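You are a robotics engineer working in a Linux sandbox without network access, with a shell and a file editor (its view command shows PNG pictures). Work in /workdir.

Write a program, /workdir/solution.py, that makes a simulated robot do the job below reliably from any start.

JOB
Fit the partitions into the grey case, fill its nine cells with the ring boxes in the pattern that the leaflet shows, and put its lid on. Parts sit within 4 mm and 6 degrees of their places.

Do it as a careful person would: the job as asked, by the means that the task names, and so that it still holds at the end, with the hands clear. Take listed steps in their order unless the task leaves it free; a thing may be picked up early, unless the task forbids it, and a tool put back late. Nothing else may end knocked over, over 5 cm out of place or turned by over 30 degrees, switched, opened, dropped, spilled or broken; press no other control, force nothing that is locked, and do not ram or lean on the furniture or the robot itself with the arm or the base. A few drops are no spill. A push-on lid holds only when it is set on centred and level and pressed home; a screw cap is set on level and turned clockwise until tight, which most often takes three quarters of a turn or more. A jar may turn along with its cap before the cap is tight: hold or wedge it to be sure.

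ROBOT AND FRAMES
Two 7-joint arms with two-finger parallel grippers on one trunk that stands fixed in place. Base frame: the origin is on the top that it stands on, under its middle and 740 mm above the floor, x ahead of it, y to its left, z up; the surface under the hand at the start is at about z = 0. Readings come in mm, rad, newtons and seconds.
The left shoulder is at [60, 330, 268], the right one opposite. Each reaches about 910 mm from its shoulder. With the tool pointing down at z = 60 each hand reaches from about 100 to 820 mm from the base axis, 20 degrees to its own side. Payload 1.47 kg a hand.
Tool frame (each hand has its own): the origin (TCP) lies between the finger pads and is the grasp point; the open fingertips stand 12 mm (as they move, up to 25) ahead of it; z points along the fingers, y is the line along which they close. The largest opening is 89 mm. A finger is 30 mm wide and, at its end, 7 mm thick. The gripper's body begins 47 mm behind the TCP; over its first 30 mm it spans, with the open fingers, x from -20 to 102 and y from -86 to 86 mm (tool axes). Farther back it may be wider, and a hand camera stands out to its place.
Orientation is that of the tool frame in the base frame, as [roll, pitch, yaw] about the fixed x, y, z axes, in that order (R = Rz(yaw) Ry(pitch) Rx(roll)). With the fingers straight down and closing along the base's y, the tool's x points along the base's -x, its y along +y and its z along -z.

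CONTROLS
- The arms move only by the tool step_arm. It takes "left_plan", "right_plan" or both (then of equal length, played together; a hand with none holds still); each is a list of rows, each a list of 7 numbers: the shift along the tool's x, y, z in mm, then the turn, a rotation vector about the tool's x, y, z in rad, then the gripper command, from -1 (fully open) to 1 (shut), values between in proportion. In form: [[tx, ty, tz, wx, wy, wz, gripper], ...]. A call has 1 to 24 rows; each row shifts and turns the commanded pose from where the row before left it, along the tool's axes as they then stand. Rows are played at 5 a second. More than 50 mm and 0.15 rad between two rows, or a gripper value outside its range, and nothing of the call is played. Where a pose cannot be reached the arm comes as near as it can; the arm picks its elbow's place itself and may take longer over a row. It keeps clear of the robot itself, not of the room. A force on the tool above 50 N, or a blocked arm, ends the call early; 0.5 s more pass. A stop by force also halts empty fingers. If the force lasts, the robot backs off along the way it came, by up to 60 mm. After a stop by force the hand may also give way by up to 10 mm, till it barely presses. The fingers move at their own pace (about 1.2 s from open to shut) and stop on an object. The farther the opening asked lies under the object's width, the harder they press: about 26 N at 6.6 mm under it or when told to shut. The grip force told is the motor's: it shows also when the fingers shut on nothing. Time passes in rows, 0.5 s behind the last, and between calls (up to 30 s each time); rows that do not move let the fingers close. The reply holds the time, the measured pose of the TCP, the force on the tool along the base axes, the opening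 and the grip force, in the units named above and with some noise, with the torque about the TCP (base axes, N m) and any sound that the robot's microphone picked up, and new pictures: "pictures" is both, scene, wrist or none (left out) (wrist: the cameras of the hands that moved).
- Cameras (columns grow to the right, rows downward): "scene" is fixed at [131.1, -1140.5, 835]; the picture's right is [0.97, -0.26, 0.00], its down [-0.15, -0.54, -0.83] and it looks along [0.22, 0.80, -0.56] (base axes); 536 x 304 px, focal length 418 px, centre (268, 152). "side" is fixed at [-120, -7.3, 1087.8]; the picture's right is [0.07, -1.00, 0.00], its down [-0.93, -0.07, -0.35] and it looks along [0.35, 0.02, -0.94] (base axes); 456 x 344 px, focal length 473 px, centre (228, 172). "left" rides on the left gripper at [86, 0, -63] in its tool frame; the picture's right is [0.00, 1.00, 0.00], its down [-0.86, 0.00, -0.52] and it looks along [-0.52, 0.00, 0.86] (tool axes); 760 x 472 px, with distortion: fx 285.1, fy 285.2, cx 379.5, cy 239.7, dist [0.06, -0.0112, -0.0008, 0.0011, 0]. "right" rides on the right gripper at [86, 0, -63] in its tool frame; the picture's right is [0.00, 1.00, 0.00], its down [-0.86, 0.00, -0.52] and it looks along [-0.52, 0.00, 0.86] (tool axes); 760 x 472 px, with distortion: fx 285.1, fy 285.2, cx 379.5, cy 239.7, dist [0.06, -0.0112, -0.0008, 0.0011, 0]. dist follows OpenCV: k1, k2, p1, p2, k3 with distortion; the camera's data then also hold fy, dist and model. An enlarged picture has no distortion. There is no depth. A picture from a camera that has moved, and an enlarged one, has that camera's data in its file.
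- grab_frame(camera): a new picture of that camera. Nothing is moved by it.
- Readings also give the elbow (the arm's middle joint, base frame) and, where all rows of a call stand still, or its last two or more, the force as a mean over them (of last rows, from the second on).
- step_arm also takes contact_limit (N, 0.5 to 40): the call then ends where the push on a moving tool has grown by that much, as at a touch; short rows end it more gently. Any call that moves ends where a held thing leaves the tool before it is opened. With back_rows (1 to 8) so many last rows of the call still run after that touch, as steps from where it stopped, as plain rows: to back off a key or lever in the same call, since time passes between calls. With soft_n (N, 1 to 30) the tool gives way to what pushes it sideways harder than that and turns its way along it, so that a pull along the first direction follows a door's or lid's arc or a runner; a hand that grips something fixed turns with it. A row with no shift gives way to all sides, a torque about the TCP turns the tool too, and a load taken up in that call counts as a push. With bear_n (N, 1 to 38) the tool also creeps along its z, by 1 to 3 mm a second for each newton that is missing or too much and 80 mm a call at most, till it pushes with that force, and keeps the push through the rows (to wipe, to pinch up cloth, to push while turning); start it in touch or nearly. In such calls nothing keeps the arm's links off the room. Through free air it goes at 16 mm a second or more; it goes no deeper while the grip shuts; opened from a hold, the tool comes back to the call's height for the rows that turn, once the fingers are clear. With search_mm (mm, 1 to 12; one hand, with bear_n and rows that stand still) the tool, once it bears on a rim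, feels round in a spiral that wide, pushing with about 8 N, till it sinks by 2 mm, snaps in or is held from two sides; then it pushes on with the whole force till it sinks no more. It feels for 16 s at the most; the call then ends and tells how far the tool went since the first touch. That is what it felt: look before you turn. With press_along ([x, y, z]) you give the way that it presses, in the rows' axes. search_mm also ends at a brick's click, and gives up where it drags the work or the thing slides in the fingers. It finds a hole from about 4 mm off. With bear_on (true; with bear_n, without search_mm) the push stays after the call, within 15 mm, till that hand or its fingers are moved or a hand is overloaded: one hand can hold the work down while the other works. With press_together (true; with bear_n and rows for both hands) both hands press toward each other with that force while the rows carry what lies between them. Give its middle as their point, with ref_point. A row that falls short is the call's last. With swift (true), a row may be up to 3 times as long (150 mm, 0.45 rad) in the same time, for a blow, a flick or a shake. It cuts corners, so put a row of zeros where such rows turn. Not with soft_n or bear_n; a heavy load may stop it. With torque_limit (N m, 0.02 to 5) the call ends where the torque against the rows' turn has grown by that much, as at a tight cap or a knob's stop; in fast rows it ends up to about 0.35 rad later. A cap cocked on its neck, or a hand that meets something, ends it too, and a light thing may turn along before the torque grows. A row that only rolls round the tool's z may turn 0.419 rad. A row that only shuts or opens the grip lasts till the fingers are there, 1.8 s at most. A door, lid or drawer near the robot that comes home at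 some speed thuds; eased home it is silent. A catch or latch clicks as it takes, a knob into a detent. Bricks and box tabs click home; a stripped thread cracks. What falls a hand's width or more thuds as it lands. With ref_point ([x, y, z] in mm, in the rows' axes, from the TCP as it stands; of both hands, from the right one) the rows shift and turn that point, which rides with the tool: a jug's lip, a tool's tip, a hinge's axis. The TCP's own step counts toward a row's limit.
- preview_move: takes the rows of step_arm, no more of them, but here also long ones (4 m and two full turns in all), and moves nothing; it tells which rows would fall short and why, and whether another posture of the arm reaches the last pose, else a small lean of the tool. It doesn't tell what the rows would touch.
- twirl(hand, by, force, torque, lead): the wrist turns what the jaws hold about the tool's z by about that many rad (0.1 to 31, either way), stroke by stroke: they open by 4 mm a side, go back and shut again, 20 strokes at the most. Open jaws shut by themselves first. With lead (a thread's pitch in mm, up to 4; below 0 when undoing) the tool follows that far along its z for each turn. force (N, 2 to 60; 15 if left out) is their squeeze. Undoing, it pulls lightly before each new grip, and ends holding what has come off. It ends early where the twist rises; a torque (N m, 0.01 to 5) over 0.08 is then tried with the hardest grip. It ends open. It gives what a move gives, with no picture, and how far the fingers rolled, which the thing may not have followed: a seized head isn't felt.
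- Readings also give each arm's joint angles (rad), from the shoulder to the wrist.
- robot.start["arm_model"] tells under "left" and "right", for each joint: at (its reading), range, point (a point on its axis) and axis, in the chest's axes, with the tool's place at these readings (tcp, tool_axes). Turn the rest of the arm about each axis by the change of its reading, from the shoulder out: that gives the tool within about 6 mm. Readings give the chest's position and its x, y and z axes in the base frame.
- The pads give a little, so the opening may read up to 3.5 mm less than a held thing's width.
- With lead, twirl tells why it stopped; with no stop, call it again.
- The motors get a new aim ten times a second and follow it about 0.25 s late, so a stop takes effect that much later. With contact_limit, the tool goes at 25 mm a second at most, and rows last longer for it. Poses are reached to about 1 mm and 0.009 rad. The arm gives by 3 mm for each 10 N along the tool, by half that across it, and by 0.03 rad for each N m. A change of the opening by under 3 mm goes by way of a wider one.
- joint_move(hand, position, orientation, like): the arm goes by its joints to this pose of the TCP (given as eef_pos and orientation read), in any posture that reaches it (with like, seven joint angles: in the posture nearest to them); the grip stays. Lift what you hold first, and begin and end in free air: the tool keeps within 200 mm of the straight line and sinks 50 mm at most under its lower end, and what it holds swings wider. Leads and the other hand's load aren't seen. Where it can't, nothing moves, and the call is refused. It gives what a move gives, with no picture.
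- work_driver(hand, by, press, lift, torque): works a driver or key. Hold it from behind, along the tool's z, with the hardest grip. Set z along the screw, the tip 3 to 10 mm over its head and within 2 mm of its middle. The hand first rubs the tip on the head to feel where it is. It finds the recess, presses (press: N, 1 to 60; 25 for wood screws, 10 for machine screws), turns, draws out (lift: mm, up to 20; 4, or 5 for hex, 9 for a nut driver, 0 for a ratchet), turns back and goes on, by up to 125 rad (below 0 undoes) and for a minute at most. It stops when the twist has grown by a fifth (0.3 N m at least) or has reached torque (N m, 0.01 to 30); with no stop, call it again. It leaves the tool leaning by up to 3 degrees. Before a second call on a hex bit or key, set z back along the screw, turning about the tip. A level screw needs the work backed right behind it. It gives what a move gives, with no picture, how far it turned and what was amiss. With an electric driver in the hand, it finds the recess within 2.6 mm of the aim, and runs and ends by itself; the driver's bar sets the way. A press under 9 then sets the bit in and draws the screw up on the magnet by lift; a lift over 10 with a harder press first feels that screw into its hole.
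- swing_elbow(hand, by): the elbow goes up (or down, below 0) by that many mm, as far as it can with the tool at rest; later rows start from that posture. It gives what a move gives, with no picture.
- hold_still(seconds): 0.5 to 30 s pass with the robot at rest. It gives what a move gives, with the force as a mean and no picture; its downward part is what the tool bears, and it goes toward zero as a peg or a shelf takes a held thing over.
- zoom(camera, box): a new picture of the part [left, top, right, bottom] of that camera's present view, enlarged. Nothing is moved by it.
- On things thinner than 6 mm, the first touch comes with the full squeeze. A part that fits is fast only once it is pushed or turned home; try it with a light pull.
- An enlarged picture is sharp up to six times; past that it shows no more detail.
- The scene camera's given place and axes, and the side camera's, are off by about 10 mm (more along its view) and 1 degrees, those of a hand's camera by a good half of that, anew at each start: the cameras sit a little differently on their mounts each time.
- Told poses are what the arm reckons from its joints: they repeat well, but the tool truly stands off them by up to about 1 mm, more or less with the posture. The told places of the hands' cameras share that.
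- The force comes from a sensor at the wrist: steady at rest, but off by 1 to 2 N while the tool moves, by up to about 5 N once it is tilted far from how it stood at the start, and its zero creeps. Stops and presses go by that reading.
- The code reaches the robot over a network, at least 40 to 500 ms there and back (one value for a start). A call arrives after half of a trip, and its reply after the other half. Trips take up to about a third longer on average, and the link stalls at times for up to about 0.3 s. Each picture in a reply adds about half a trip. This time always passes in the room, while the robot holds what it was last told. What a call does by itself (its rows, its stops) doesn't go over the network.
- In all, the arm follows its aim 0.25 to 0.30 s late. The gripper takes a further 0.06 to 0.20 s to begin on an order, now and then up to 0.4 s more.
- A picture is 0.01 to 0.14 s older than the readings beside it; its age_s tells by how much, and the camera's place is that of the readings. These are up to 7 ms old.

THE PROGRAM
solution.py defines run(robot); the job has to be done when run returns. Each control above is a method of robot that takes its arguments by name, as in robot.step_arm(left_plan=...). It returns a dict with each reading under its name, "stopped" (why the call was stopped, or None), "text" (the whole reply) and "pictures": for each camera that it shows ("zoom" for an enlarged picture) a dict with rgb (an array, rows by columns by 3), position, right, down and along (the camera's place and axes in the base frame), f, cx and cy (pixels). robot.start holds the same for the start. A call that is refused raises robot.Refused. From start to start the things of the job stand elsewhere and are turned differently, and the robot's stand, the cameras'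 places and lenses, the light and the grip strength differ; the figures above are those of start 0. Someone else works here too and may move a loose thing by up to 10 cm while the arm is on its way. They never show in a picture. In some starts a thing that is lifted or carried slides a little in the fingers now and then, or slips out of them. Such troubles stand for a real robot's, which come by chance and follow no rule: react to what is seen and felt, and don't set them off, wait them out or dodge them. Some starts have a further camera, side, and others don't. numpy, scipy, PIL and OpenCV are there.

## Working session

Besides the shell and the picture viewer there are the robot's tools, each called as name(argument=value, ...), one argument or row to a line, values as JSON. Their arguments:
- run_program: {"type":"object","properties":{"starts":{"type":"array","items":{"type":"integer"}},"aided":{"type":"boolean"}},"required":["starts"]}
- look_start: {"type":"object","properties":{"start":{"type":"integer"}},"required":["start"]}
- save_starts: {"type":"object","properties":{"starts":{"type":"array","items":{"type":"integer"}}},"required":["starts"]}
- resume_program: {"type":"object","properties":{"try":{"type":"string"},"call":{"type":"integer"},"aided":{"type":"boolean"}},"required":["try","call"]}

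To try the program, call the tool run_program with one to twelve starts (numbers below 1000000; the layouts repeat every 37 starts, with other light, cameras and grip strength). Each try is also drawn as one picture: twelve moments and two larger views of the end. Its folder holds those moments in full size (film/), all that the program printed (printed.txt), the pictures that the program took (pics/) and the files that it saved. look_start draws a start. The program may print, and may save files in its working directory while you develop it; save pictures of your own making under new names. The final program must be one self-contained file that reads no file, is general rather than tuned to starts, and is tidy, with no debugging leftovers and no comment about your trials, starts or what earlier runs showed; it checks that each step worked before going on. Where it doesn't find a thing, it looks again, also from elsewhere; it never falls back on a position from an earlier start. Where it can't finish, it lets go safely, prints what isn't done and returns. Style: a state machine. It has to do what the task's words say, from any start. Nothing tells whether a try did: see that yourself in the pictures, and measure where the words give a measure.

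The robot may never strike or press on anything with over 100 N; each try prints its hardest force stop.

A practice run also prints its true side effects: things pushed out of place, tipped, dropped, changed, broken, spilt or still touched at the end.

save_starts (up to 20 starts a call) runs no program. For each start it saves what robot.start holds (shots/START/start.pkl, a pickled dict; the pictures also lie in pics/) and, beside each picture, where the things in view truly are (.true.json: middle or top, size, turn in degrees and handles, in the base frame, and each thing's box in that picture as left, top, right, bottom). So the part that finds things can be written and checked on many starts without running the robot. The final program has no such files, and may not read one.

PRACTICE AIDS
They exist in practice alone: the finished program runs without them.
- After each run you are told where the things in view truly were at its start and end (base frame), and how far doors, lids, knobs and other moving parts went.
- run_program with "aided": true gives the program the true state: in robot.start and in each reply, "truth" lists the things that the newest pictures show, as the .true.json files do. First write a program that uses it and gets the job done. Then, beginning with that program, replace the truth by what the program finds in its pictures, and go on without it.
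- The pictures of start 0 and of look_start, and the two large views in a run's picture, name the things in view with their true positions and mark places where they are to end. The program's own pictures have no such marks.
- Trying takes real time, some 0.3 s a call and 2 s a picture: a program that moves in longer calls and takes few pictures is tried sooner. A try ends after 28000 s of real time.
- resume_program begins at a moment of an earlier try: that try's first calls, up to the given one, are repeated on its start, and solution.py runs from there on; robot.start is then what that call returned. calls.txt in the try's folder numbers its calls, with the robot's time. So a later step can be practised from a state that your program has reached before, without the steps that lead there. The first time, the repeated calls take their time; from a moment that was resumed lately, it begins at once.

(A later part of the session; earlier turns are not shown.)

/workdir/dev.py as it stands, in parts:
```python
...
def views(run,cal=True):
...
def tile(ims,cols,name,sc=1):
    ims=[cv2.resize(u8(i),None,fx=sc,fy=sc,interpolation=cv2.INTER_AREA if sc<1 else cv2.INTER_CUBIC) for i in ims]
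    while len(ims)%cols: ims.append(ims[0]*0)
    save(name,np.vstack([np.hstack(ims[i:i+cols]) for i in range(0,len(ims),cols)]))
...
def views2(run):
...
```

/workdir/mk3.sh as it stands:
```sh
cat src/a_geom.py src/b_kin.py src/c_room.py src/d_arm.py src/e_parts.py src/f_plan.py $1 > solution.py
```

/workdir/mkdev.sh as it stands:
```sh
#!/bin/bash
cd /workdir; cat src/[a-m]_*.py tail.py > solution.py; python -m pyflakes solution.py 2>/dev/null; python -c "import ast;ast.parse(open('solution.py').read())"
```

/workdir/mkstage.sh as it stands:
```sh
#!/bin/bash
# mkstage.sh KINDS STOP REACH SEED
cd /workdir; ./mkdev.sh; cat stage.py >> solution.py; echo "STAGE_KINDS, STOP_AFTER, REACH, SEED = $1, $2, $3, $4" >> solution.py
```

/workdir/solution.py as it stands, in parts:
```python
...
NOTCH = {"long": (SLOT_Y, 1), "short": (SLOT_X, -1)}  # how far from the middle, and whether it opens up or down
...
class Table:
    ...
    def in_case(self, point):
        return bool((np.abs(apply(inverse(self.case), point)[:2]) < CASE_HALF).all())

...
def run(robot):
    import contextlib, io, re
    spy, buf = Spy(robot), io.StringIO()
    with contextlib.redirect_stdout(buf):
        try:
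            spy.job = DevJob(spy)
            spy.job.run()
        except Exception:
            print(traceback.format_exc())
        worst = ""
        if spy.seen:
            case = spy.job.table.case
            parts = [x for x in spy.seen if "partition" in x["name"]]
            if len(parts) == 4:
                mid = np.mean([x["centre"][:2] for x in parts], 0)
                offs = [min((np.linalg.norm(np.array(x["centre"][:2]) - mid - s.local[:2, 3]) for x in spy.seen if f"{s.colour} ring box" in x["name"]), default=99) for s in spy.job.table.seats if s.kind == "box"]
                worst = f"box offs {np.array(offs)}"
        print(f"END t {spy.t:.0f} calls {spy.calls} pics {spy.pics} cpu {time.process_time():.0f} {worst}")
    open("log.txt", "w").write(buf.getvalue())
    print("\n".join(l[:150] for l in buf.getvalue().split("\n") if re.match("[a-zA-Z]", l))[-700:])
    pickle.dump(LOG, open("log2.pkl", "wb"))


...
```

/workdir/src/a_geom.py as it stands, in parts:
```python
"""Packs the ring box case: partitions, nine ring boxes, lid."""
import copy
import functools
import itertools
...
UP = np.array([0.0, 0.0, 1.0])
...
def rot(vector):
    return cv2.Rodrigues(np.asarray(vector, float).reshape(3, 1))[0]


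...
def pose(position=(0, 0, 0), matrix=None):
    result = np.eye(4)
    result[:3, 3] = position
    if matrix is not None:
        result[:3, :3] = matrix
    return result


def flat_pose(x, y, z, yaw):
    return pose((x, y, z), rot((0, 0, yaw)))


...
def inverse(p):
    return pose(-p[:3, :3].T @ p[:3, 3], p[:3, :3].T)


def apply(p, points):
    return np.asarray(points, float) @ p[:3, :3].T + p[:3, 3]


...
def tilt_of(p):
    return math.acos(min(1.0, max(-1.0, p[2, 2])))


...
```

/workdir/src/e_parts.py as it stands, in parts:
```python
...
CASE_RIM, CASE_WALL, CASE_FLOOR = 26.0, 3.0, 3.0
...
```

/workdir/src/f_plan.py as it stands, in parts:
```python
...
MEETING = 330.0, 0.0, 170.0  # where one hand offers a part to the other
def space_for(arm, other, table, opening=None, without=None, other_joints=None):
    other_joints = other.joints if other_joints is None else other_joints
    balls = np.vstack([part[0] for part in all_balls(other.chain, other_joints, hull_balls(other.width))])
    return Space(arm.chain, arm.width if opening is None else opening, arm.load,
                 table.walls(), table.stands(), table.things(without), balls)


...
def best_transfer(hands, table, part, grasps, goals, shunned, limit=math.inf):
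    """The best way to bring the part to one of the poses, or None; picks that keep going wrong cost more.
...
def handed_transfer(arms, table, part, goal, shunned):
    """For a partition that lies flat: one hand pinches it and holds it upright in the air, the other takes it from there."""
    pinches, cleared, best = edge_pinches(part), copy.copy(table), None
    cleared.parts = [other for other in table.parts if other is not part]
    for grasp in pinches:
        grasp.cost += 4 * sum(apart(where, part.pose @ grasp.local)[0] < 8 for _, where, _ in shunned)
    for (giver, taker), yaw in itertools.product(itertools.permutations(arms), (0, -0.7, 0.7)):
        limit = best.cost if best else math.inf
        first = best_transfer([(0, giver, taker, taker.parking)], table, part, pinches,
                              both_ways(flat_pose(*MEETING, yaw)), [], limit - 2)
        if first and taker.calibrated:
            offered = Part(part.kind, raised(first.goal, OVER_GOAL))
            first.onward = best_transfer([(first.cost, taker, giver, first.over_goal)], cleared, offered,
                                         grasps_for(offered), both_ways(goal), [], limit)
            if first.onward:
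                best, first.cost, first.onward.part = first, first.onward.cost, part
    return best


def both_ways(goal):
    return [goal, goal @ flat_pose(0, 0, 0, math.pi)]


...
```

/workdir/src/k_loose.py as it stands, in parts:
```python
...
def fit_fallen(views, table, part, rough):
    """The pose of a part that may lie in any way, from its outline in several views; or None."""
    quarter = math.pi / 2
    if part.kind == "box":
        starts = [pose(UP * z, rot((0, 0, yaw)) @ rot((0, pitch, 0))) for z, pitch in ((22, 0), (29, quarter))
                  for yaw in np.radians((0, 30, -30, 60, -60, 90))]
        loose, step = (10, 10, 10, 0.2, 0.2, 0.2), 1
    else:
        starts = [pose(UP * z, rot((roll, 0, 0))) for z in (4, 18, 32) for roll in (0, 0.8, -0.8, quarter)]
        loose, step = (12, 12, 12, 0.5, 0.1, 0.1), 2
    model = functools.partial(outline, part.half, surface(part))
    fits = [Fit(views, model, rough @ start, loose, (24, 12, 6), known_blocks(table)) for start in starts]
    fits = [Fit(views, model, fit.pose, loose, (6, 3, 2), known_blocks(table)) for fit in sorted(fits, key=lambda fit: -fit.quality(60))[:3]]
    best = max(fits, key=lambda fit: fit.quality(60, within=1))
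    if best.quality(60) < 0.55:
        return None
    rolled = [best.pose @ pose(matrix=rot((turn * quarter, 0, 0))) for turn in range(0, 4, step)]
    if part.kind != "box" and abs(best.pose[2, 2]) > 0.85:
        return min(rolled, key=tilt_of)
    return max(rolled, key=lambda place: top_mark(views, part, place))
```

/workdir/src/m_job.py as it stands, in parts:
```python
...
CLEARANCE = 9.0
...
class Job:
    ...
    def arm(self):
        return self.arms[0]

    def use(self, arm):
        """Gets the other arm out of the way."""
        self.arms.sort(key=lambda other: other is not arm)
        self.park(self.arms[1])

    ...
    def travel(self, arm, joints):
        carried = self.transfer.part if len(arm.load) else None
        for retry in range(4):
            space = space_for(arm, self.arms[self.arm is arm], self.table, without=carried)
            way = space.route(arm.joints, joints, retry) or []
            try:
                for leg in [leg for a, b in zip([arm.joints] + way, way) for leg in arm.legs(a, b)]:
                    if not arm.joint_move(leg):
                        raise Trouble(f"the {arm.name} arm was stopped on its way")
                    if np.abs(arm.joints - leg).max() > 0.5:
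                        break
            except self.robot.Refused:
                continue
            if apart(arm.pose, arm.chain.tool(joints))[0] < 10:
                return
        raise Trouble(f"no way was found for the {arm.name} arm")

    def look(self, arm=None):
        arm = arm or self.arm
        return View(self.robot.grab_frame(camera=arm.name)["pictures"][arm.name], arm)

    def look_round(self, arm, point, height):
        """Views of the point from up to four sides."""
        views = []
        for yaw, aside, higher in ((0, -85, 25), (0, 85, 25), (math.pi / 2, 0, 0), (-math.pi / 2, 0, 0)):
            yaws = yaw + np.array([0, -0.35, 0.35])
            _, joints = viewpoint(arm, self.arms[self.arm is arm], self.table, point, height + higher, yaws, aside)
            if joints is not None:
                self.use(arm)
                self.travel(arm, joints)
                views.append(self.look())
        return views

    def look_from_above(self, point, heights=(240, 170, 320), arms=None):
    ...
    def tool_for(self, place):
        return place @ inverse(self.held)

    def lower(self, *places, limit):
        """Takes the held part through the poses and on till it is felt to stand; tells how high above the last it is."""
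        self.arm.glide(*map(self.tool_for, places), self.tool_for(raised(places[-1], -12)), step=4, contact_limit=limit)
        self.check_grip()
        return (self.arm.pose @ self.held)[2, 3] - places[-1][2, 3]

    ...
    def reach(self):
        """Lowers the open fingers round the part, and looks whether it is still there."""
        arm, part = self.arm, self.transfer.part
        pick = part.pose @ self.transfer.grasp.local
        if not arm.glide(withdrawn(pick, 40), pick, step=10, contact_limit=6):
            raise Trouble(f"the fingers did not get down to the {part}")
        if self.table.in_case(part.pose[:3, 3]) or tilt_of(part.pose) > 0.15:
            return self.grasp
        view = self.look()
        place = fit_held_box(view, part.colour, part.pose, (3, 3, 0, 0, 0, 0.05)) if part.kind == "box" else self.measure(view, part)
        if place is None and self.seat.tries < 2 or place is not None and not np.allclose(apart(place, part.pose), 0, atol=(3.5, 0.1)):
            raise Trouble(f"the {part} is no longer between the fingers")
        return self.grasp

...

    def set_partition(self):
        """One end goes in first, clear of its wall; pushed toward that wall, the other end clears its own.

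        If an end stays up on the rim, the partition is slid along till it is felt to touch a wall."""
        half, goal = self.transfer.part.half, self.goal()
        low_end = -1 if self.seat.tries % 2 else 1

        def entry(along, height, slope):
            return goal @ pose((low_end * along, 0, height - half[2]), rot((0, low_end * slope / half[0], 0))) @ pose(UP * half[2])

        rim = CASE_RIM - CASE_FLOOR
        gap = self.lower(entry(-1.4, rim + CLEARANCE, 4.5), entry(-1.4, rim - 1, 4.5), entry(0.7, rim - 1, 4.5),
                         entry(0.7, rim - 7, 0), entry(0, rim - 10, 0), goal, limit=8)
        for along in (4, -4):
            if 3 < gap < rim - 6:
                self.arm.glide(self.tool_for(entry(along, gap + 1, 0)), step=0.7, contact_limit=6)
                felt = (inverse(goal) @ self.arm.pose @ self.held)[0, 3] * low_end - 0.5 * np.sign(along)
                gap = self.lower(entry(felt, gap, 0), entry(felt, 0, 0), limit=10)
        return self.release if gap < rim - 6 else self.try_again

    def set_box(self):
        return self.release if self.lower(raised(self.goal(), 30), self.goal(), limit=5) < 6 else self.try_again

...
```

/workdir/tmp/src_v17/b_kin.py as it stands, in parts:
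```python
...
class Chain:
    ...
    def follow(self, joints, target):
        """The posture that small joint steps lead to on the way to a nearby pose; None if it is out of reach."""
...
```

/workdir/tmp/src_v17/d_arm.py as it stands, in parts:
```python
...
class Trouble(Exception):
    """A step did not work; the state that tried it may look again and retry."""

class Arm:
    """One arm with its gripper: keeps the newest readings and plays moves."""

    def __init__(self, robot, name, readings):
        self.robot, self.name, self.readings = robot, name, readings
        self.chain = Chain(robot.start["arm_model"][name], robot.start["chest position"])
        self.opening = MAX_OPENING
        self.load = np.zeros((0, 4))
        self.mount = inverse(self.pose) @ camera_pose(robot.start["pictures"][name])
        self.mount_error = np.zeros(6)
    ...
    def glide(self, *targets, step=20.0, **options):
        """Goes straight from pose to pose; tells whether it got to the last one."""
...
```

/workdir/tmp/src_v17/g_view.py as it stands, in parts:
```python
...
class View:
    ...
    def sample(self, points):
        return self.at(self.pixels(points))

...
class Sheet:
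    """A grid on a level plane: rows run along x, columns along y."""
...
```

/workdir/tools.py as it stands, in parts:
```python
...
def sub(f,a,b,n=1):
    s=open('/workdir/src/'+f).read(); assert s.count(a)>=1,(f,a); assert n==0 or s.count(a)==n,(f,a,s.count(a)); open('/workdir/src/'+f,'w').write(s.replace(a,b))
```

```bash
cd /workdir && cp -r src tmp/src_v18 && cat t_hp.py && cat fake.py | head -120 && cat t_track.py && cat mkresume.py
```

```text
from dev import *
for run in sorted(os.listdir('runs')):
    if not os.path.exists(f'runs/{run}/log2.pkl') or int(run[:3])<int(sys.argv[1]): continue
    L=pickle.load(open(f'runs/{run}/log2.pkl','rb'))
    for i,r in enumerate(L):
        if r['state']=='line_up' and r['part'][0] in('long','short') and r['truth']:
            e=r['tool']@r['held']
            c=[x for x in r['truth'] if r['part'][0] in x['name']]
            x=min(c,key=lambda x:np.linalg.norm(np.array(x['centre'])-e[:3,3]))
            d=apply(inverse(e),x['centre']); s=np.sign((inverse(r['tool'])@e)[0,0])
            if abs(d[0])>2.4 or abs(d[2])>1.6 or x['tilt']>1: print(run,i,x['name'],'true-expected (x toward camera)',d*(s,1,1),'tilt',x['tilt'],x['foot_top_z'],r['width'])
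"""Offline stand-in for the robot: kinematics, crude contacts, ray-cast pictures. For logic tests only."""
import os; os.environ['OMP_NUM_THREADS']='1'; os.environ['OPENBLAS_NUM_THREADS']='1'
import sys,copy,io,contextlib
from tools import load,save
G={}
import glob
for f in sorted(glob.glob('/workdir/src/[a-m]_*.py'))+['/workdir/tail.py']: exec(compile(open(f).read(),f,'exec'),globals())
cv2.setNumThreads(1)
def col(name,g,i=0):
    r,b=TINTS[name][i]; return np.array([(g+3)*math.exp(r)-3,g,(g+3)*math.exp(b)-3])
BOXC=dict(red=col('red',55,1),green=col('green',95,1),blue=col('blue',80,1),yellow=col('yellow',160,1),cream=col('cream',190,1))
class Refused(Exception): pass
class Fake:
    Refused=Refused
    def __init__(s,i,seed=0,p_slip=0,p_move=0,p_drop=0):
        s.rng=np.random.default_rng(seed); s.p_slip,s.p_move,s.p_drop=p_slip,p_move,p_drop
        st,T=load(i); s.start=dict(st); s.t=0; s.parts=[]; s.events=[]
        s.case=flat_pose(315,390,0,0); s.leaf=None
        for x in T:
            n,c,a=x['name'],x['centre'],math.radians(x['yaw'])
            if 'partition' in n: s.parts.append(Part(n.split()[0],flat_pose(*c,a)))
            if 'ring box' in n: s.parts.append(Part('box',flat_pose(*c,a),n.split()[0]))
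            if n=='window lid': s.parts.append(Part('lid',flat_pose(c[0],c[1],14,a)))
            if n=='trade case': s.case=flat_pose(*c[:2],0,a+math.pi/2)
            if n=='case leaflet': s.leaf=flat_pose(*c[:2],0,a+math.pi/2)@pose((-94,0,0))
        if s.leaf is None: s.leaf=flat_pose(315+150,390+90,0,0)
        s.rack=flat_pose(*np.mean([p.pose[:2,3] for p in s.parts if p.kind in('long','short')],0),0,0)
        s.far,s.left=s.case[0,3]+377,s.case[1,3]+595
        s.ch={h:Chain(st['arm_model'][h],st['chest position']) for h in('left','right')}
        s.q={h:np.array(st[h+'_joint angles']) for h in s.ch}; s.w={h:88.8 for h in s.ch}; s.held={h:None for h in s.ch}
        told={h:pose(st[h+'_eef_pos'],Rotation.from_euler('xyz',st[h+'_orientation']).as_matrix()) for h in s.ch}
        s.mount={h:inverse(told[h])@camera_pose(st['pictures'][h]) for h in s.ch}
        s.err={h:nudge(s.rng.normal(0,1,6)*(3,3,4,.006,.006,.006)) for h in s.ch}
        s.pic={h:st['pictures'][h] for h in s.ch}; s.rays={}
        for h,p in s.pic.items():
            u,v=np.meshgrid(np.arange(760),np.arange(472))
            f=cv2.undistortPoints(np.stack([u,v],-1).reshape(-1,1,2).astype(float),np.array([[p['f'],0,p['cx']],[0,p['fy'],p['cy']],[0,0,1]]),np.array(p['dist']))[:,0]
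            s.rays[h]=np.column_stack([f,np.ones(len(f))]).reshape(472,760,3).astype(np.float32)
        s.start.update(s.reply()); s.start['pictures']={h:s.render(h) for h in s.ch}; s.start['truth']=s.truth()
    def tool(s,h): return s.ch[h].tool(s.q[h])
    def truth(s):
        nm=lambda p:{'box':f'{p.colour} ring box','lid':'window lid'}.get(p.kind,p.kind+' partition')
        return [dict(name=nm(p),centre=p.pose[:3,3]+UP*10*(p.kind=='lid'),yaw=math.degrees(yaw_of(p.pose))) for p in s.parts]+[dict(name='trade case',centre=s.case[:3,3],yaw=math.degrees(yaw_of(s.case))-90)]
    def reply(s,stopped=None):
        r=dict(t=s.t,stopped=stopped)
        for h in s.ch:
            T=s.tool(h); r.update({h+'_eef_pos':T[:3,3].round(1),h+'_orientation':Rotation.from_matrix(T[:3,:3]).as_euler('xyz'),h+'_joint angles':s.q[h].copy(),h+'_grip_width':round(s.w[h],1),h+'_contact_force':np.zeros(3),h+'_wrist_torque':np.zeros(3)})
        return r
    def leaf_block(s): return (s.leaf@pose(matrix=rot((0,LEAFLET_LEAN,0)))@pose((2,0,154)),np.array([2,210,154.]))
    def scene(s):
        B=[(pose((s.far-1000,s.left-2000,-20)),np.array([1000,2000,20.]),col('table',100),None),(pose((s.far+50,0,0)),np.array([50,3000,3000.]),np.array([165,167,180.]),None),(pose((0,s.left+50,0)),np.array([3000,50,3000.]),np.array([165,167,180.]),None)]
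        B+=[(*b,col('grey',150),None) for b in tray_blocks(s.case,CASE_HALF,3,26)]+[(s.case,np.r_[CASE_HALF-1,3],col('grey',190,1),None)]
        B+=[(*b,col('wood',75,2),None) for b in tray_blocks(s.case,HOLDER_HALF,10,12)]+[(s.rack,np.array([68,58,6.]),col('wood',70,2),None),(*s.leaf_block(),col('grey',190,1),None)]
        for p in s.parts:
            if p.kind=='box': B.append((p.pose,p.half,BOXC[p.colour],p.colour))
            elif p.kind=='lid':
                B+=[(p.pose@pose((x,y,13)),np.array([a,b,1]),col('grey',125),None) for x,y,a,b in frame_patch(107-16.5,89-16.5,16.5)]
                B+=[(p.pose@pose((x,y,0)),np.array([a,b,13.9]),col('grey',125),None) for x,y,a,b in frame_patch(105,87,2)]
                B+=[(p.pose@pose((0,0,14)),np.array([7,89,.3]),col('red',65,1),None),(*p.blocks[1],col('red',65,1),None)]
            else: B.append((p.pose,p.half,col('card',150,1),None))
        for h in s.ch:
            T=s.tool(h); z=tip_reach(s.w[h])
            for sd in(1,-1): B+=[(T@pose((0,sd*(s.w[h]/2+3.5),z-20)),np.array([15,3.5,20]),np.array([22,22,22.]),None),(T@pose((0,sd*(s.w[h]/2+10),z-45)),np.array([12,8,25]),np.array([22,22,22.]),None)]
        return B
    def render(s,h):
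        told=s.tool(h)@s.mount[h]; cam=told@s.err[h]; p=s.pic[h]
        depth=np.full((472,760),1e9,np.float32); img=np.full((472,760,3),90,np.float32)
        for P,half,c,tex in s.scene():
            L=inverse(P)@cam; cs=apply(inverse(L),np.array(list(itertools.product((1,-1),repeat=3)))*half)
            if (cs[:,2]<1).all(): continue
            sl=(slice(None),slice(None))
            if (cs[:,2]>1).all():
                n=np.clip(cs[:,:2]/cs[:,2:],-3,3); px=np.vstack([n,n*(1+0.06*np.minimum((n*n).sum(1,keepdims=True),2))])*p['f']+(p['cx'],p['cy'])
                lo=np.clip(px.min(0)-12,0,(760,472)).astype(int); hi=np.clip(px.max(0)+12,0,(760,472)).astype(int)
                if (hi<=lo).any(): continue
                sl=(slice(lo[1],hi[1]),slice(lo[0],hi[0]))
            r=s.rays[h][sl]; R=L[:3,:3].astype(np.float32); o=L[:3,3].astype(np.float32); half=half.astype(np.float32)
            d=[r[...,0]*R[k,0]+r[...,1]*R[k,1]+R[k,2]+1e-9 for k in range(3)]
            en=[(-np.sign(d[k])*half[k]-o[k])/d[k] for k in range(3)]; lv=[(np.sign(d[k])*half[k]-o[k])/d[k] for k in range(3)]
            t=np.maximum(np.maximum(en[0],en[1]),en[2]); hit=(t<np.minimum(np.minimum(lv[0],lv[1]),lv[2]))&(t>1)&(t<depth[sl])
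            if not hit.any(): continue
            top=(t==en[2])[hit]; sh=np.where(top,1,np.where((t==en[0])[hit],.7,.6)) if half[2]<100 else np.ones(len(top))
            C=c*sh[:,None]
            if tex:
                x,y=np.abs(o[0]+t*d[0])[hit],np.abs(o[1]+t*d[1])[hit]; fp=(t[hit]/285)
                ink_=np.maximum(np.clip(.5+(.6-np.abs(np.maximum(x-21.5,y-14.5)))/fp,0,1),np.clip(.5+(1-x/5.8-y/6.8)*4.4/fp,0,1))*top*(o[2]>0)
                C=C+(np.array([110,85,40.] if tex in('cream','yellow') else [225,185,90.])-C)*ink_[:,None]
            img[sl][hit]=C; depth[sl][hit]=t[hit]
        img=np.clip(cv2.GaussianBlur(img,(0,0),.6)+s.rng.normal(0,1.5,img.shape),0,255).astype(np.uint8); s.last=img
        return dict(p,rgb=img,position=told[:3,3],right=told[:3,0],down=told[:3,1],along=told[:3,2])
    def grab_frame(s,camera): s.t+=.3; return dict(t=s.t,stopped=None,pictures={camera:s.render(camera)},truth=s.truth())
    def level(s,p):
        loc=apply(inverse(s.case),p.pose[:3,3])
        if (np.abs(loc[:2])<CASE_HALF).all(): return 31 if p.kind=='lid' else p.half[2]+3
        return p.half[2]+6*bool(p.kind in('long','short') and (np.abs(p.pose[:2,3]-s.rack[:2,3])<70).all())
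    def note(s,x): s.events.append(x); print('    !! '+x)
    def touching(s,h):
        T=s.tool(h); hp=s.held[h] and s.held[h][0]
        tb=Table(); tb.case=s.case; tb.parts=s.parts
        balls=moved_balls(T,tool_balls(s.w[h]))
        if block_gap(np.vstack([balls,arm_balls(s.ch[h],s.q[h])[0][0]]),[s.leaf_block()])<0: s.note('LEAFLET HIT')
        if hp and hp.pose[2,3]<s.level(hp)-.01: return True
        if block_gap(balls,tb.things(hp))<-.7: return True
    def carry(s,h):
        if s.held[h]: s.held[h][0].pose=s.tool(h)@s.held[h][1]
    def drop(s,h,scatter=0):
        p=s.held[h][0]; s.held[h]=None; p.pose=levelled(p.pose,s.level(p))
        if scatter: s.shove(p,scatter)
    def shove(s,p,r):
        for k in range(200):
            a=s.rng.uniform(0,7); new=shifted(p.pose,(r+k/2)*np.array([math.cos(a),math.sin(a),0]))@flat_pose(0,0,0,s.rng.normal(0,.3)); new[2,3]=p.half[2]
            tb=Table(); tb.case=s.case; tb.parts=s.parts; tb.leaflet=s.leaf
            if block_gap(moved_balls(new,block_balls(p.half)),tb.things(p)[1:]+tb.leaflet_blocks()+[(s.case,np.r_[HOLDER_HALF,50]),(s.rack,np.array([70,60,50]))])>8 and np.hypot(new[0,3]-60,abs(new[1,3])-330)>110: p.pose=new; return
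    def step_arm(s,left_plan=None,right_plan=None,contact_limit=None,**kw):
        h='left' if left_plan else 'right'; rows=np.array(left_plan or right_plan); aim=s.tool(h); s.t+=.7
        assert len(rows)<=24 and np.linalg.norm(rows[:,:3],axis=1).max()<=50 and np.linalg.norm(rows[:,3:6],axis=1).max()<=.15
        if not s.held[h] and len(rows)>5 and rows[:,2].sum()>40 and s.rng.random()<s.p_move:
            p=min(s.parts,key=lambda p:apart(p.pose,aim)[0])
            if p.kind in('box','lid') and s.level(p)==p.half[2]: s.shove(p,60); s.note(f'moved {p} to {p.pose[:2,3]}')
        slip=s.held[h] and rows[:,2].sum()<-50 and s.rng.random()<s.p_slip
from dev import *
for run in sys.argv[1:]:
    L=pickle.load(open(f'runs/{run}/log2.pkl','rb')); print('==',run)
    last={}
    for i,r in enumerate(L):
        if r['case'] is None or not r['truth']: continue
        for x in r['truth']:
            if 'ring box' not in x['name'] or abs(x['centre'][2]-23)>1: continue
            loc=apply(inverse(r['case']),x['centre']); cell=(int(round(loc[0]/56)),int(round(loc[1]/68)))
            c=np.array(x['centre'][:2])
            if cell in last and np.abs(c-last[cell][0]).max()>1.1:
                print(f"  pic {last[cell][1]}->{i} {r['state']} {r['part'][:2]} w {r['width']} tool {apply(inverse(r['case']),r['tool'][:3,3])} : cell {cell} {x['name']} moved {c-last[cell][0]}")
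            last[cell]=(c,i)
"""python mkresume.py RUN PICINDEX SEATS_DONE x y stop : dev build that goes on from a resumed moment"""
from dev import *
import subprocess
run,idx,done=sys.argv[1],int(sys.argv[2]),int(sys.argv[3]); spot=[float(sys.argv[4]),float(sys.argv[5]),0]; stop=int(sys.argv[6])
L=pickle.load(open(f'runs/{run}/log2.pkl','rb'))
cal={r['arm']:(r['mount_error'].tolist(),r['gains'].tolist()) for r in L[:idx+1]}
for h in cal: cal[h]=([r for r in L if r['arm']==h][-1]['mount_error'].tolist(),cal[h][1])
import re
line=[l for l in open(f'runs/{run}/log.txt') if 'leaflet' in l and 'reach' in l][-1]
nums=lambda s:[float(x) for x in re.findall(r'-?\d+\.?\d*',s)]
lf=nums(line.split('leaflet')[1].split('tilt')[0]); reach=nums(line.split('reach')[1].split(']')[0])
subprocess.run('./mkdev.sh')
open('solution.py','a').write(f'''

def resumed(self):
    self.now = "resumed"
    self.table.set_case(np.array({L[idx]['case'].tolist()}))
    self.table.leaflet, self.table.reach = flat_pose({lf[0]}, {lf[1]}, 0, math.radians({lf[3]})), np.array({reach})
    self.survey = Survey(self.table)
    for arm in self.arms:
        error, gains = {cal}[arm.name]
        arm.mount_error, arm.gains, arm.calibrated, arm.case = np.array(error), np.array(gains, np.float32), True, self.table.case
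        arm.choose_parking(self.table.walls())
        arm.opening = arm.width
    for seat in self.table.seats[:{done}]:
        seat.part = Part(seat.kind, self.table.case @ seat.local, seat.colour)
        self.table.parts.append(seat.part)
    self.table.fence = self.table.case[1, 3] - 480
    self.arms.sort(key=lambda arm: arm.pose[2, 3])
    self.survey.suspect(np.array({spot}))
    return self.choose


DevJob.find_case = resumed
STOP_AFTER = {stop}
''')
```

```bash
cd /workdir && cat dev.py && python - <<'E'
from tools import sub
sub('f_plan.py','''        limit = best.cost if best else math.inf
        first = best_transfer([(0, giver, taker, taker.parking)], table, part, pinches,
                              both_ways(flat_pose(*MEETING, yaw)), [], limit - 2)
''','''        limit, across = best.cost if best else math.inf, taker.chain.shoulder - giver.chain.shoulder
        meeting = max(both_ways(flat_pose(*MEETING, yaw)), key=lambda place: (place @ pinches[0].local)[:3, 2] @ across)
        first = best_transfer([(0, giver, taker, taker.parking)], table, part, pinches, [meeting], [], limit - 2)
''')
E
grep -h -A12 "set_partition" runs/025_*/log.txt runs/030_*/log.txt | grep -E "lowered" | awk '{print $3}' | sort -n | uniq -c | tr '\n' ';'
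```

```text
import os; os.environ['OMP_NUM_THREADS']='1'; os.environ['OPENBLAS_NUM_THREADS']='1'
from tools import *
import time,sys
src('abcdefghijklmnop',g=globals())
np.set_printoptions(precision=2,suppress=True,linewidth=200)
RUNS=['009_start0','010_start2','010_start6','010_start7','010_start15','010_start16','010_start20']
_s=load(0)[0]
MOUNT=inverse(pose(_s['left_eef_pos'],Rotation.from_euler('xyz',_s['left_orientation']).as_matrix()))@camera_pose(_s['pictures']['left'])
class FakeArm:
    def __init__(s,name): s.name=name; s.gains=None; s.mount_error=np.zeros(6); s.mount=MOUNT
def views(run,cal=True):
    arms={h:FakeArm(h) for h in ('left','right')}; L=runlog(run)
    if cal and os.path.exists(f'/workdir/runs/{run}/cal.pkl'):
        for h,m in pickle.load(open(f'/workdir/runs/{run}/cal.pkl','rb')).items(): arms[h].mount_error=m
    for r in L:
        a=arms[r['arm']]
        def mk(r=r,a=a):
            a.pose=r['tool']; a.width=r['width']; return View(dict(r['cam'],rgb=pic(r['file'])['rgb']),a)
        r['view']=mk
        if a.gains is None: mk()
    return L
def start_views(i):
    s,T=load(i); out=[]
    for h in ('left','right'):
        a=FakeArm(h); a.pose=pose(s[h+'_eef_pos'],Rotation.from_euler('xyz',s[h+'_orientation']).as_matrix()); a.width=88.8
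        out.append(View(s['pictures'][h],a))
    return out,T
def true_part(x):
    n=x['name']; c=x['centre']; a=math.radians(x['yaw'])
    if 'partition' in n: return Part(n.split()[0],flat_pose(*c,a))
    if 'ring box' in n: return Part('box',flat_pose(*c,a),n.split()[0])
    if 'window lid' in n: return Part('lid',flat_pose(c[0],c[1],c[2]-10,a))
def true_case(T):
    for x in T:
        if x['name']=='trade case': return flat_pose(*x['centre'][:2],0,math.radians(x['yaw']+90))
def u8(x): return np.clip(x,0,255).astype(np.uint8)
def tile(ims,cols,name,sc=1):
    ims=[cv2.resize(u8(i),None,fx=sc,fy=sc,interpolation=cv2.INTER_AREA if sc<1 else cv2.INTER_CUBIC) for i in ims]
    while len(ims)%cols: ims.append(ims[0]*0)
    save(name,np.vstack([np.hstack(ims[i:i+cols]) for i in range(0,len(ims),cols)]))
def draw(fit,view=None,sc=2):
    view=view or fit.views[0]
    im=cv2.resize(u8(view.rgb*1.2),None,fx=sc,fy=sc,interpolation=cv2.INTER_CUBIC)
    for v,e,pts,px,n in fit.found:
        if v is not view or not len(pts): continue
        m=view.pixels(apply(fit.pose,pts))
        for a,b in zip(m,px):
            P=lambda p:tuple(int(round(((x+.5)*sc-.5)*4)) for x in p)
            cv2.circle(im,P(a),5,(255,0,255),-1,cv2.LINE_AA,2)
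            if np.isfinite(b[0]): cv2.circle(im,P(b),5,(0,255,255),-1,cv2.LINE_AA,2)
    return im

def views2(run):
    d='/workdir/runs/'+run
    L=pickle.load(open(d+'/log2.pkl','rb'))
    F=[f[:-5] for f in sorted(glob.glob(d+'/pics/*.json'),key=lambda f:int(os.path.basename(f).split('_')[0])) if 'true' not in f and not os.path.basename(f).startswith('000')]
    F=F[len(F)-len(L):]
    last={r['arm']:r['mount_error'] for r in L if r}
    for r,f in zip(L,F):
        if r is None: continue
        def mk(r=r,f=f,cal=True):
            a=FakeArm(r['arm']); a.mount=r['mount']; a.gains=r['gains']; a.width=r['width']; a.mount_error=last[r['arm']].copy()*cal
            t=r['told']
            return View(dict(rgb=pic(f)['rgb'],position=t[:3,3],right=t[:3,0],down=t[:3,1],along=t[:3,2],f=r['focal'][0],fy=r['focal'][1],cx=r['centre'][0],cy=r['centre'][1],dist=r['dist']),a)
        r['view']=mk; r['file']=f
    return L
      1 -1.4;      1 -0.5;      3 -0.4;      3 -0.3;      8 -0.2;      5 -0.1;      3 -0.0;      9 0.0;      5 0.1;      2 0.2;      3 0.3;      1 0.5;      1 0.6;      1 1.7;      1 2.4;      1 2.5;      1 5.0;      1 5.1;      1 8.6;      2 9.7;      1 11.0;      2 11.1;      1 12.6;      2 13.3;      1 14.8;      1 15.2;      1 15.5;      1 15.7;      1 17.8;      1 18.3;      1 18.6;      1 18.9;      1 19.1;      1 19.2;      1 19.3;      1 19.6;
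```

```bash
cd /workdir && python - <<'E'
import glob,re
for f in sorted(glob.glob('runs/02[2-5]_*/log.txt')+glob.glob('runs/030*/log.txt')):
    t=open(f).read().split('\n[')
    out=[]
    for i,s in enumerate(t):
        if '] set_partition' in s.split('\n')[0]:
            g=re.findall(r'gap (-?[\d.]+)',s)
            out.append('/'.join(g))
    print(f.split('/')[1],out)
E
python - <<'E'
from dev import *
L=views2('030_start198')
for i,r in enumerate(L[:24]): print(i,r['state'],r['arm'],r['part'] and r['part'][0])
E
```

```text
025_start188 ['-0.2', '-0.3', '-0.3', '-0.0']
025_start189 ['0.0', '-0.2', '-0.2', '0.0']
025_start190 ['-0.1', '0.1', '19.3', '-0.5', '18.9', '18.6', '15.5/14.8/12.6', '-1.4']
025_start193 ['-0.1', '-0.1', '-0.4', '0.1']
025_start194 ['0.1', '0.1', '-0.2', '0.0']
025_start195 ['0.2', '0.3', '18.3', '15.2/15.7/9.7', '0.0']
025_start196 ['0.3', '-0.0', '0.3', '-0.4']
025_start197 ['19.2', '9.7/5.0/5.1', '19.6', '19.1', '13.3/8.6/0.2', '-0.2', '17.8', '0.0']
025_start198 ['-0.1', '13.3/-0.2', '-0.4']
025_start199 ['0.0', '2.4', '0.1', '-0.0']
025_start202 ['-0.2', '0.0', '0.5', '-0.3']
025_start203 ['-0.2', '0.6', '2.5', '0.0']
030_start198 ['-0.1', '11.1/11.0/11.1', '0.0', '1.7']
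0 calibrate right None
1 calibrate right None
2 calibrate right None
3 calibrate right None
4 calibrate left None
5 calibrate left None
6 calibrate left None
7 calibrate left None
8 approach left long
9 reach left long
10 line_up left long
11 verify left long
12 approach left long
13 reach left long
14 line_up left long
15 verify left long
16 approach left short
17 reach left short
18 line_up left short
19 verify left short
20 approach left short
21 reach left short
22 search left None
23 examine left None
```

```bash
cd /workdir && python - <<'E'
from dev import *
L=views2('030_start198')
ims=[]
for i in (10,11):
    v=L[i]['view'](); case=L[i]['case']
    for z in (26,):
        P=apply(case,Sheet((0,0,z),(95,113),0.3).points)[::-1,::-1]
        ims.append(v.sample(P)[0]*1.1)
tile(ims,2,'h.png')
E
```

```text
(no output)
```

View /workdir/tmp/h.png

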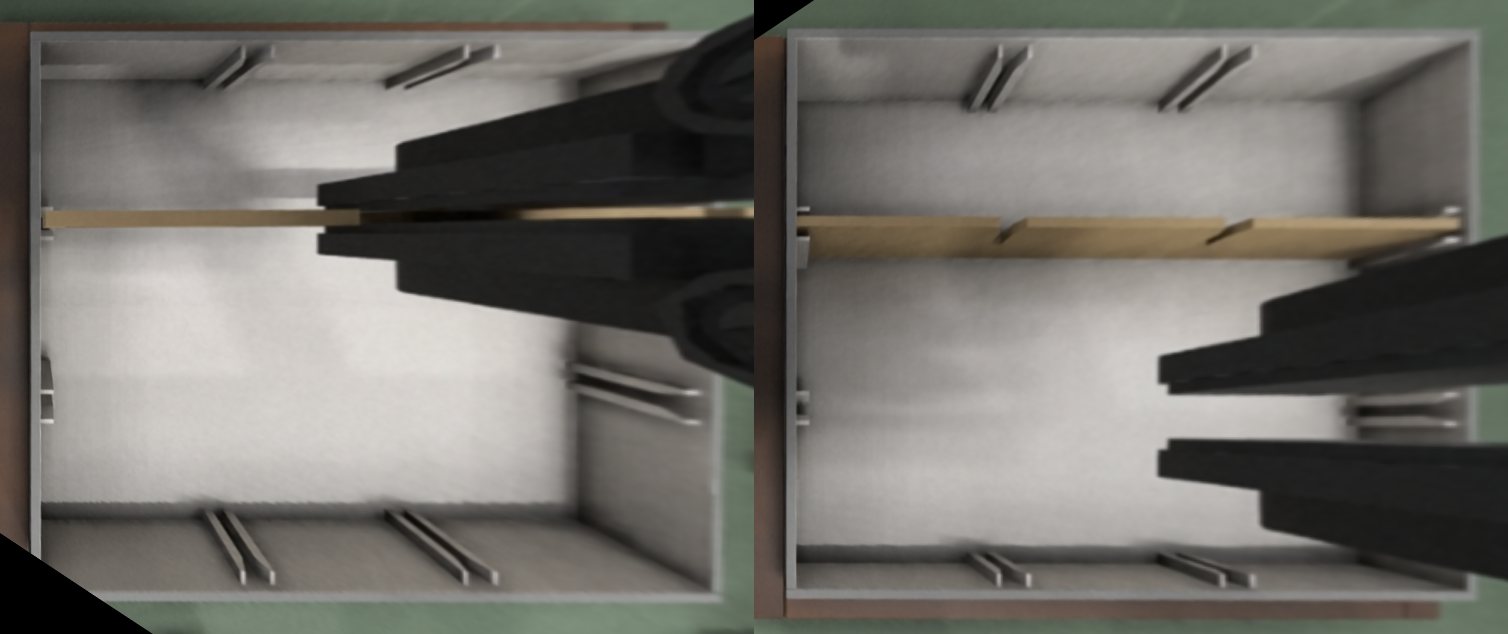

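```bash
cd /workdir && python - <<'E'
from tools import sub
s=open('src/m_job.py').read()
a=s.index('    def set_partition(self):'); b=s.index('    def set_box(self):')
s=s[:a]+'''    def set_partition(self):
        """One end goes in first, well clear of its wall, and feels for that wall; then the other end clears its own."""
        half, goal, rim = self.transfer.part.half, self.goal(), CASE_RIM - CASE_FLOOR

        def entry(end, along, height, slope):
            return goal @ pose((end * along, 0, height - half[2]), rot((0, end * slope / half[0], 0))) @ pose(UP * half[2])

        def crowding(end):
            joints = self.arm.chain.follow(self.arm.joints, self.tool_for(entry(end, 0, rim, 5)))
            return math.inf if joints is None else space_for(*self.arms, self.table).crowding(joints[None])[0]

        end = sorted((1, -1), key=crowding)[self.seat.tries % 2]
        way_in = entry(end, -3, rim + CLEARANCE, 5), entry(end, -3, rim + 1, 5)
        if not self.arm.glide(*map(self.tool_for, way_in), step=3, contact_limit=4):
            return self.try_again
        if self.arm.glide(self.tool_for(entry(end, 8, rim + 1, 5)), step=0.6, contact_limit=3.5):
            return self.try_again
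        along = end * (inverse(goal) @ self.arm.pose @ self.held @ pose(-UP * half[2]))[0, 3] - 0.7
        gap = self.lower(entry(end, along, rim + 1, 5), entry(end, along, rim - 6, 0), entry(end, along, 0, 0), limit=8)
        return self.release if gap < rim - 6 else self.try_again

'''+s[b:]
open('src/m_job.py','w').write(s)
E
python t_m.py 032_start16:9 2>&1 | tail -3; cat t_m.py; grep -n "no longer between" -B6 runs/03[0-2]*/log.txt | cut -c1-220 | head -60
```

```text
032_start16 9 True 0.9866666666666667
from dev import *
ims=[]
for a in sys.argv[1:]:
    run,idx=a.split(':'); L=views2(run)
    for i in map(int,idx.split(',')):
        r=L[i]; v=r['view'](); kind,_,exp=r['part']
        p=fit_partition(v,kind,exp,(4,3,0,0,0,0.02))
        fit=Fit([v],functools.partial(outline,HALF[kind],any_card),exp if p is None else p,(0,3,0,0,0,0.02),(22,10,5) if p is None else ()); fit.search(3)
        print(run,i,p is not None,fit.quality(20,within=2))
        sc=2; im=draw(fit,sc=sc); ims.append(im[:,290*sc:470*sc])
tile(ims,len(ims),'h.png')
runs/032_start16/log.txt-119-    pic 19 call 68 tool [ 176.7 -393.7  117.3]
runs/032_start16/log.txt-120-    measure long partition: [ 179.  -367.8   17. ] yaw -90.0 tilt 0.0 err [-0.  -2.8  0. ] yaw 0.0
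runs/032_start16/log.txt-121-    saw 0, known 12
runs/032_start16/log.txt-122-[172s #68] reach
runs/032_start16/log.txt-123-    pic 20 call 70 tool [ 177.8 -396.    42.4]
runs/032_start16/log.txt-124-    measure long partition: [ 178.9 -362.3   17. ] yaw -90.1 tilt 0.0 err [-0.1  2.7  0. ] yaw -0.1
runs/032_start16/log.txt:125:reach: the long partition is no longer between the fingers
--
runs/032_start16/log.txt-130-    pic 21 call 74 tool [ 177.9 -396.4  118. ]
runs/032_start16/log.txt-131-    measure long partition: [ 179.  -367.5   17. ] yaw -89.9 tilt 0.0 err [-0.  -2.5  0. ] yaw 0.1
runs/032_start16/log.txt-132-    saw 0, known 12
runs/032_start16/log.txt-133-[180s #74] reach
runs/032_start16/log.txt-134-    pic 22 call 76 tool [ 177.8 -395.4   42.5]
runs/032_start16/log.txt-135-    measure long partition: [ 178.8 -359.8   17. ] yaw -90.0 tilt 0.0 err [-0.2  5.2  0. ] yaw 0.0
runs/032_start16/log.txt:136:reach: the long partition is no longer between the fingers
--
runs/032_start16/log.txt-171-    pic 30 call 105 tool [ 186.4 -384.3  127.1]
runs/032_start16/log.txt-172-    measure long partition: [ 185.6 -358.2   26.5] yaw 94.3 tilt 0.1 err [-0.4 -4.2  0.5] yaw 0.3
runs/032_start16/log.txt-173-    saw 0, known 12
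runs/032_start16/log.txt-174-[238s #105] reach
runs/032_start16/log.txt-175-    pic 31 call 107 tool [ 186.6 -386.5   51.8]
runs/032_start16/log.txt-176-    measure long partition: [ 186.7 -373.2   26.5] yaw 94.2 tilt 0.1 err [  0.7 -19.2   0.5] yaw 0.2
runs/032_start16/log.txt:177:reach: the long partition is no longer between the fingers
--
runs/032_start6/log.txt-154-    pic 25 call 92 tool [293.7 -18.5 129.3]
runs/032_start6/log.txt-155-    measure long partition: [286.5 -75.7  27.3] yaw 83.9 tilt 3.8 err [-0.5  1.3  1.3] yaw -1.1
runs/032_start6/log.txt-156-    saw 0, known 13
runs/032_start6/log.txt-157-[215s #92] reach
runs/032_start6/log.txt-158-    pic 26 call 94 tool [294.2 -18.   53.8]
runs/032_start6/log.txt-159-    measure long partition: None NONE
runs/032_start6/log.txt:160:reach: the long partition is no longer between the fingers
```

```bash
cd /workdir && python - <<'E'
from tools import sub
sub('m_job.py','''        if self.table.in_case(part.pose[:3, 3]) or tilt_of(part.pose) > 0.15:
            return self.grasp
        view = self.look()
''','''        if part.kind in NOTCH or self.table.in_case(part.pose[:3, 3]) or tilt_of(part.pose) > 0.15:
            return self.grasp
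        view = self.look()
''')
sub('m_job.py','''"""Lowers the open fingers round the part, and looks whether it is still there."""''','''"""Lowers the open fingers round the part, and looks whether one that stands free on the table is still there."""''')
sub('k_loose.py','''        return min(rolled, key=tilt_of)
''','''        upright = min(rolled, key=tilt_of)
        roll = math.atan2(upright[2, 1], upright[2, 2])
        return upright @ pose(matrix=rot((-roll if abs(roll) < 0.12 else 0, 0, 0)))
''')
sub('d_arm.py','''class Arm:
''','''class NoWay(Trouble):
    """An arm can't get to where it was sent; it still stands in free air."""


class Arm:
''')
sub('m_job.py','raise Trouble(f"no way was found','raise NoWay(f"no way was found')
sub('m_job.py','''                self.use(arm)
                self.travel(arm, joints)
                views.append(self.look())
''','''                self.use(arm)
                with contextlib.suppress(NoWay):
                    self.travel(arm, joints)
                    views.append(self.look())
''')
sub('a_geom.py','import copy\n','import contextlib\nimport copy\n')
E
./mkstage.sh '()' 4 60 0; tail -2 solution.py; python -c "print([n%37 for n in (190,195,197,198,53,57,61,67,86)])"
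```

```text
DevJob.carry = staged_carry
STAGE_KINDS, STOP_AFTER, REACH, SEED = (), 4, 60, 0
[5, 10, 12, 13, 16, 20, 24, 30, 12]
```

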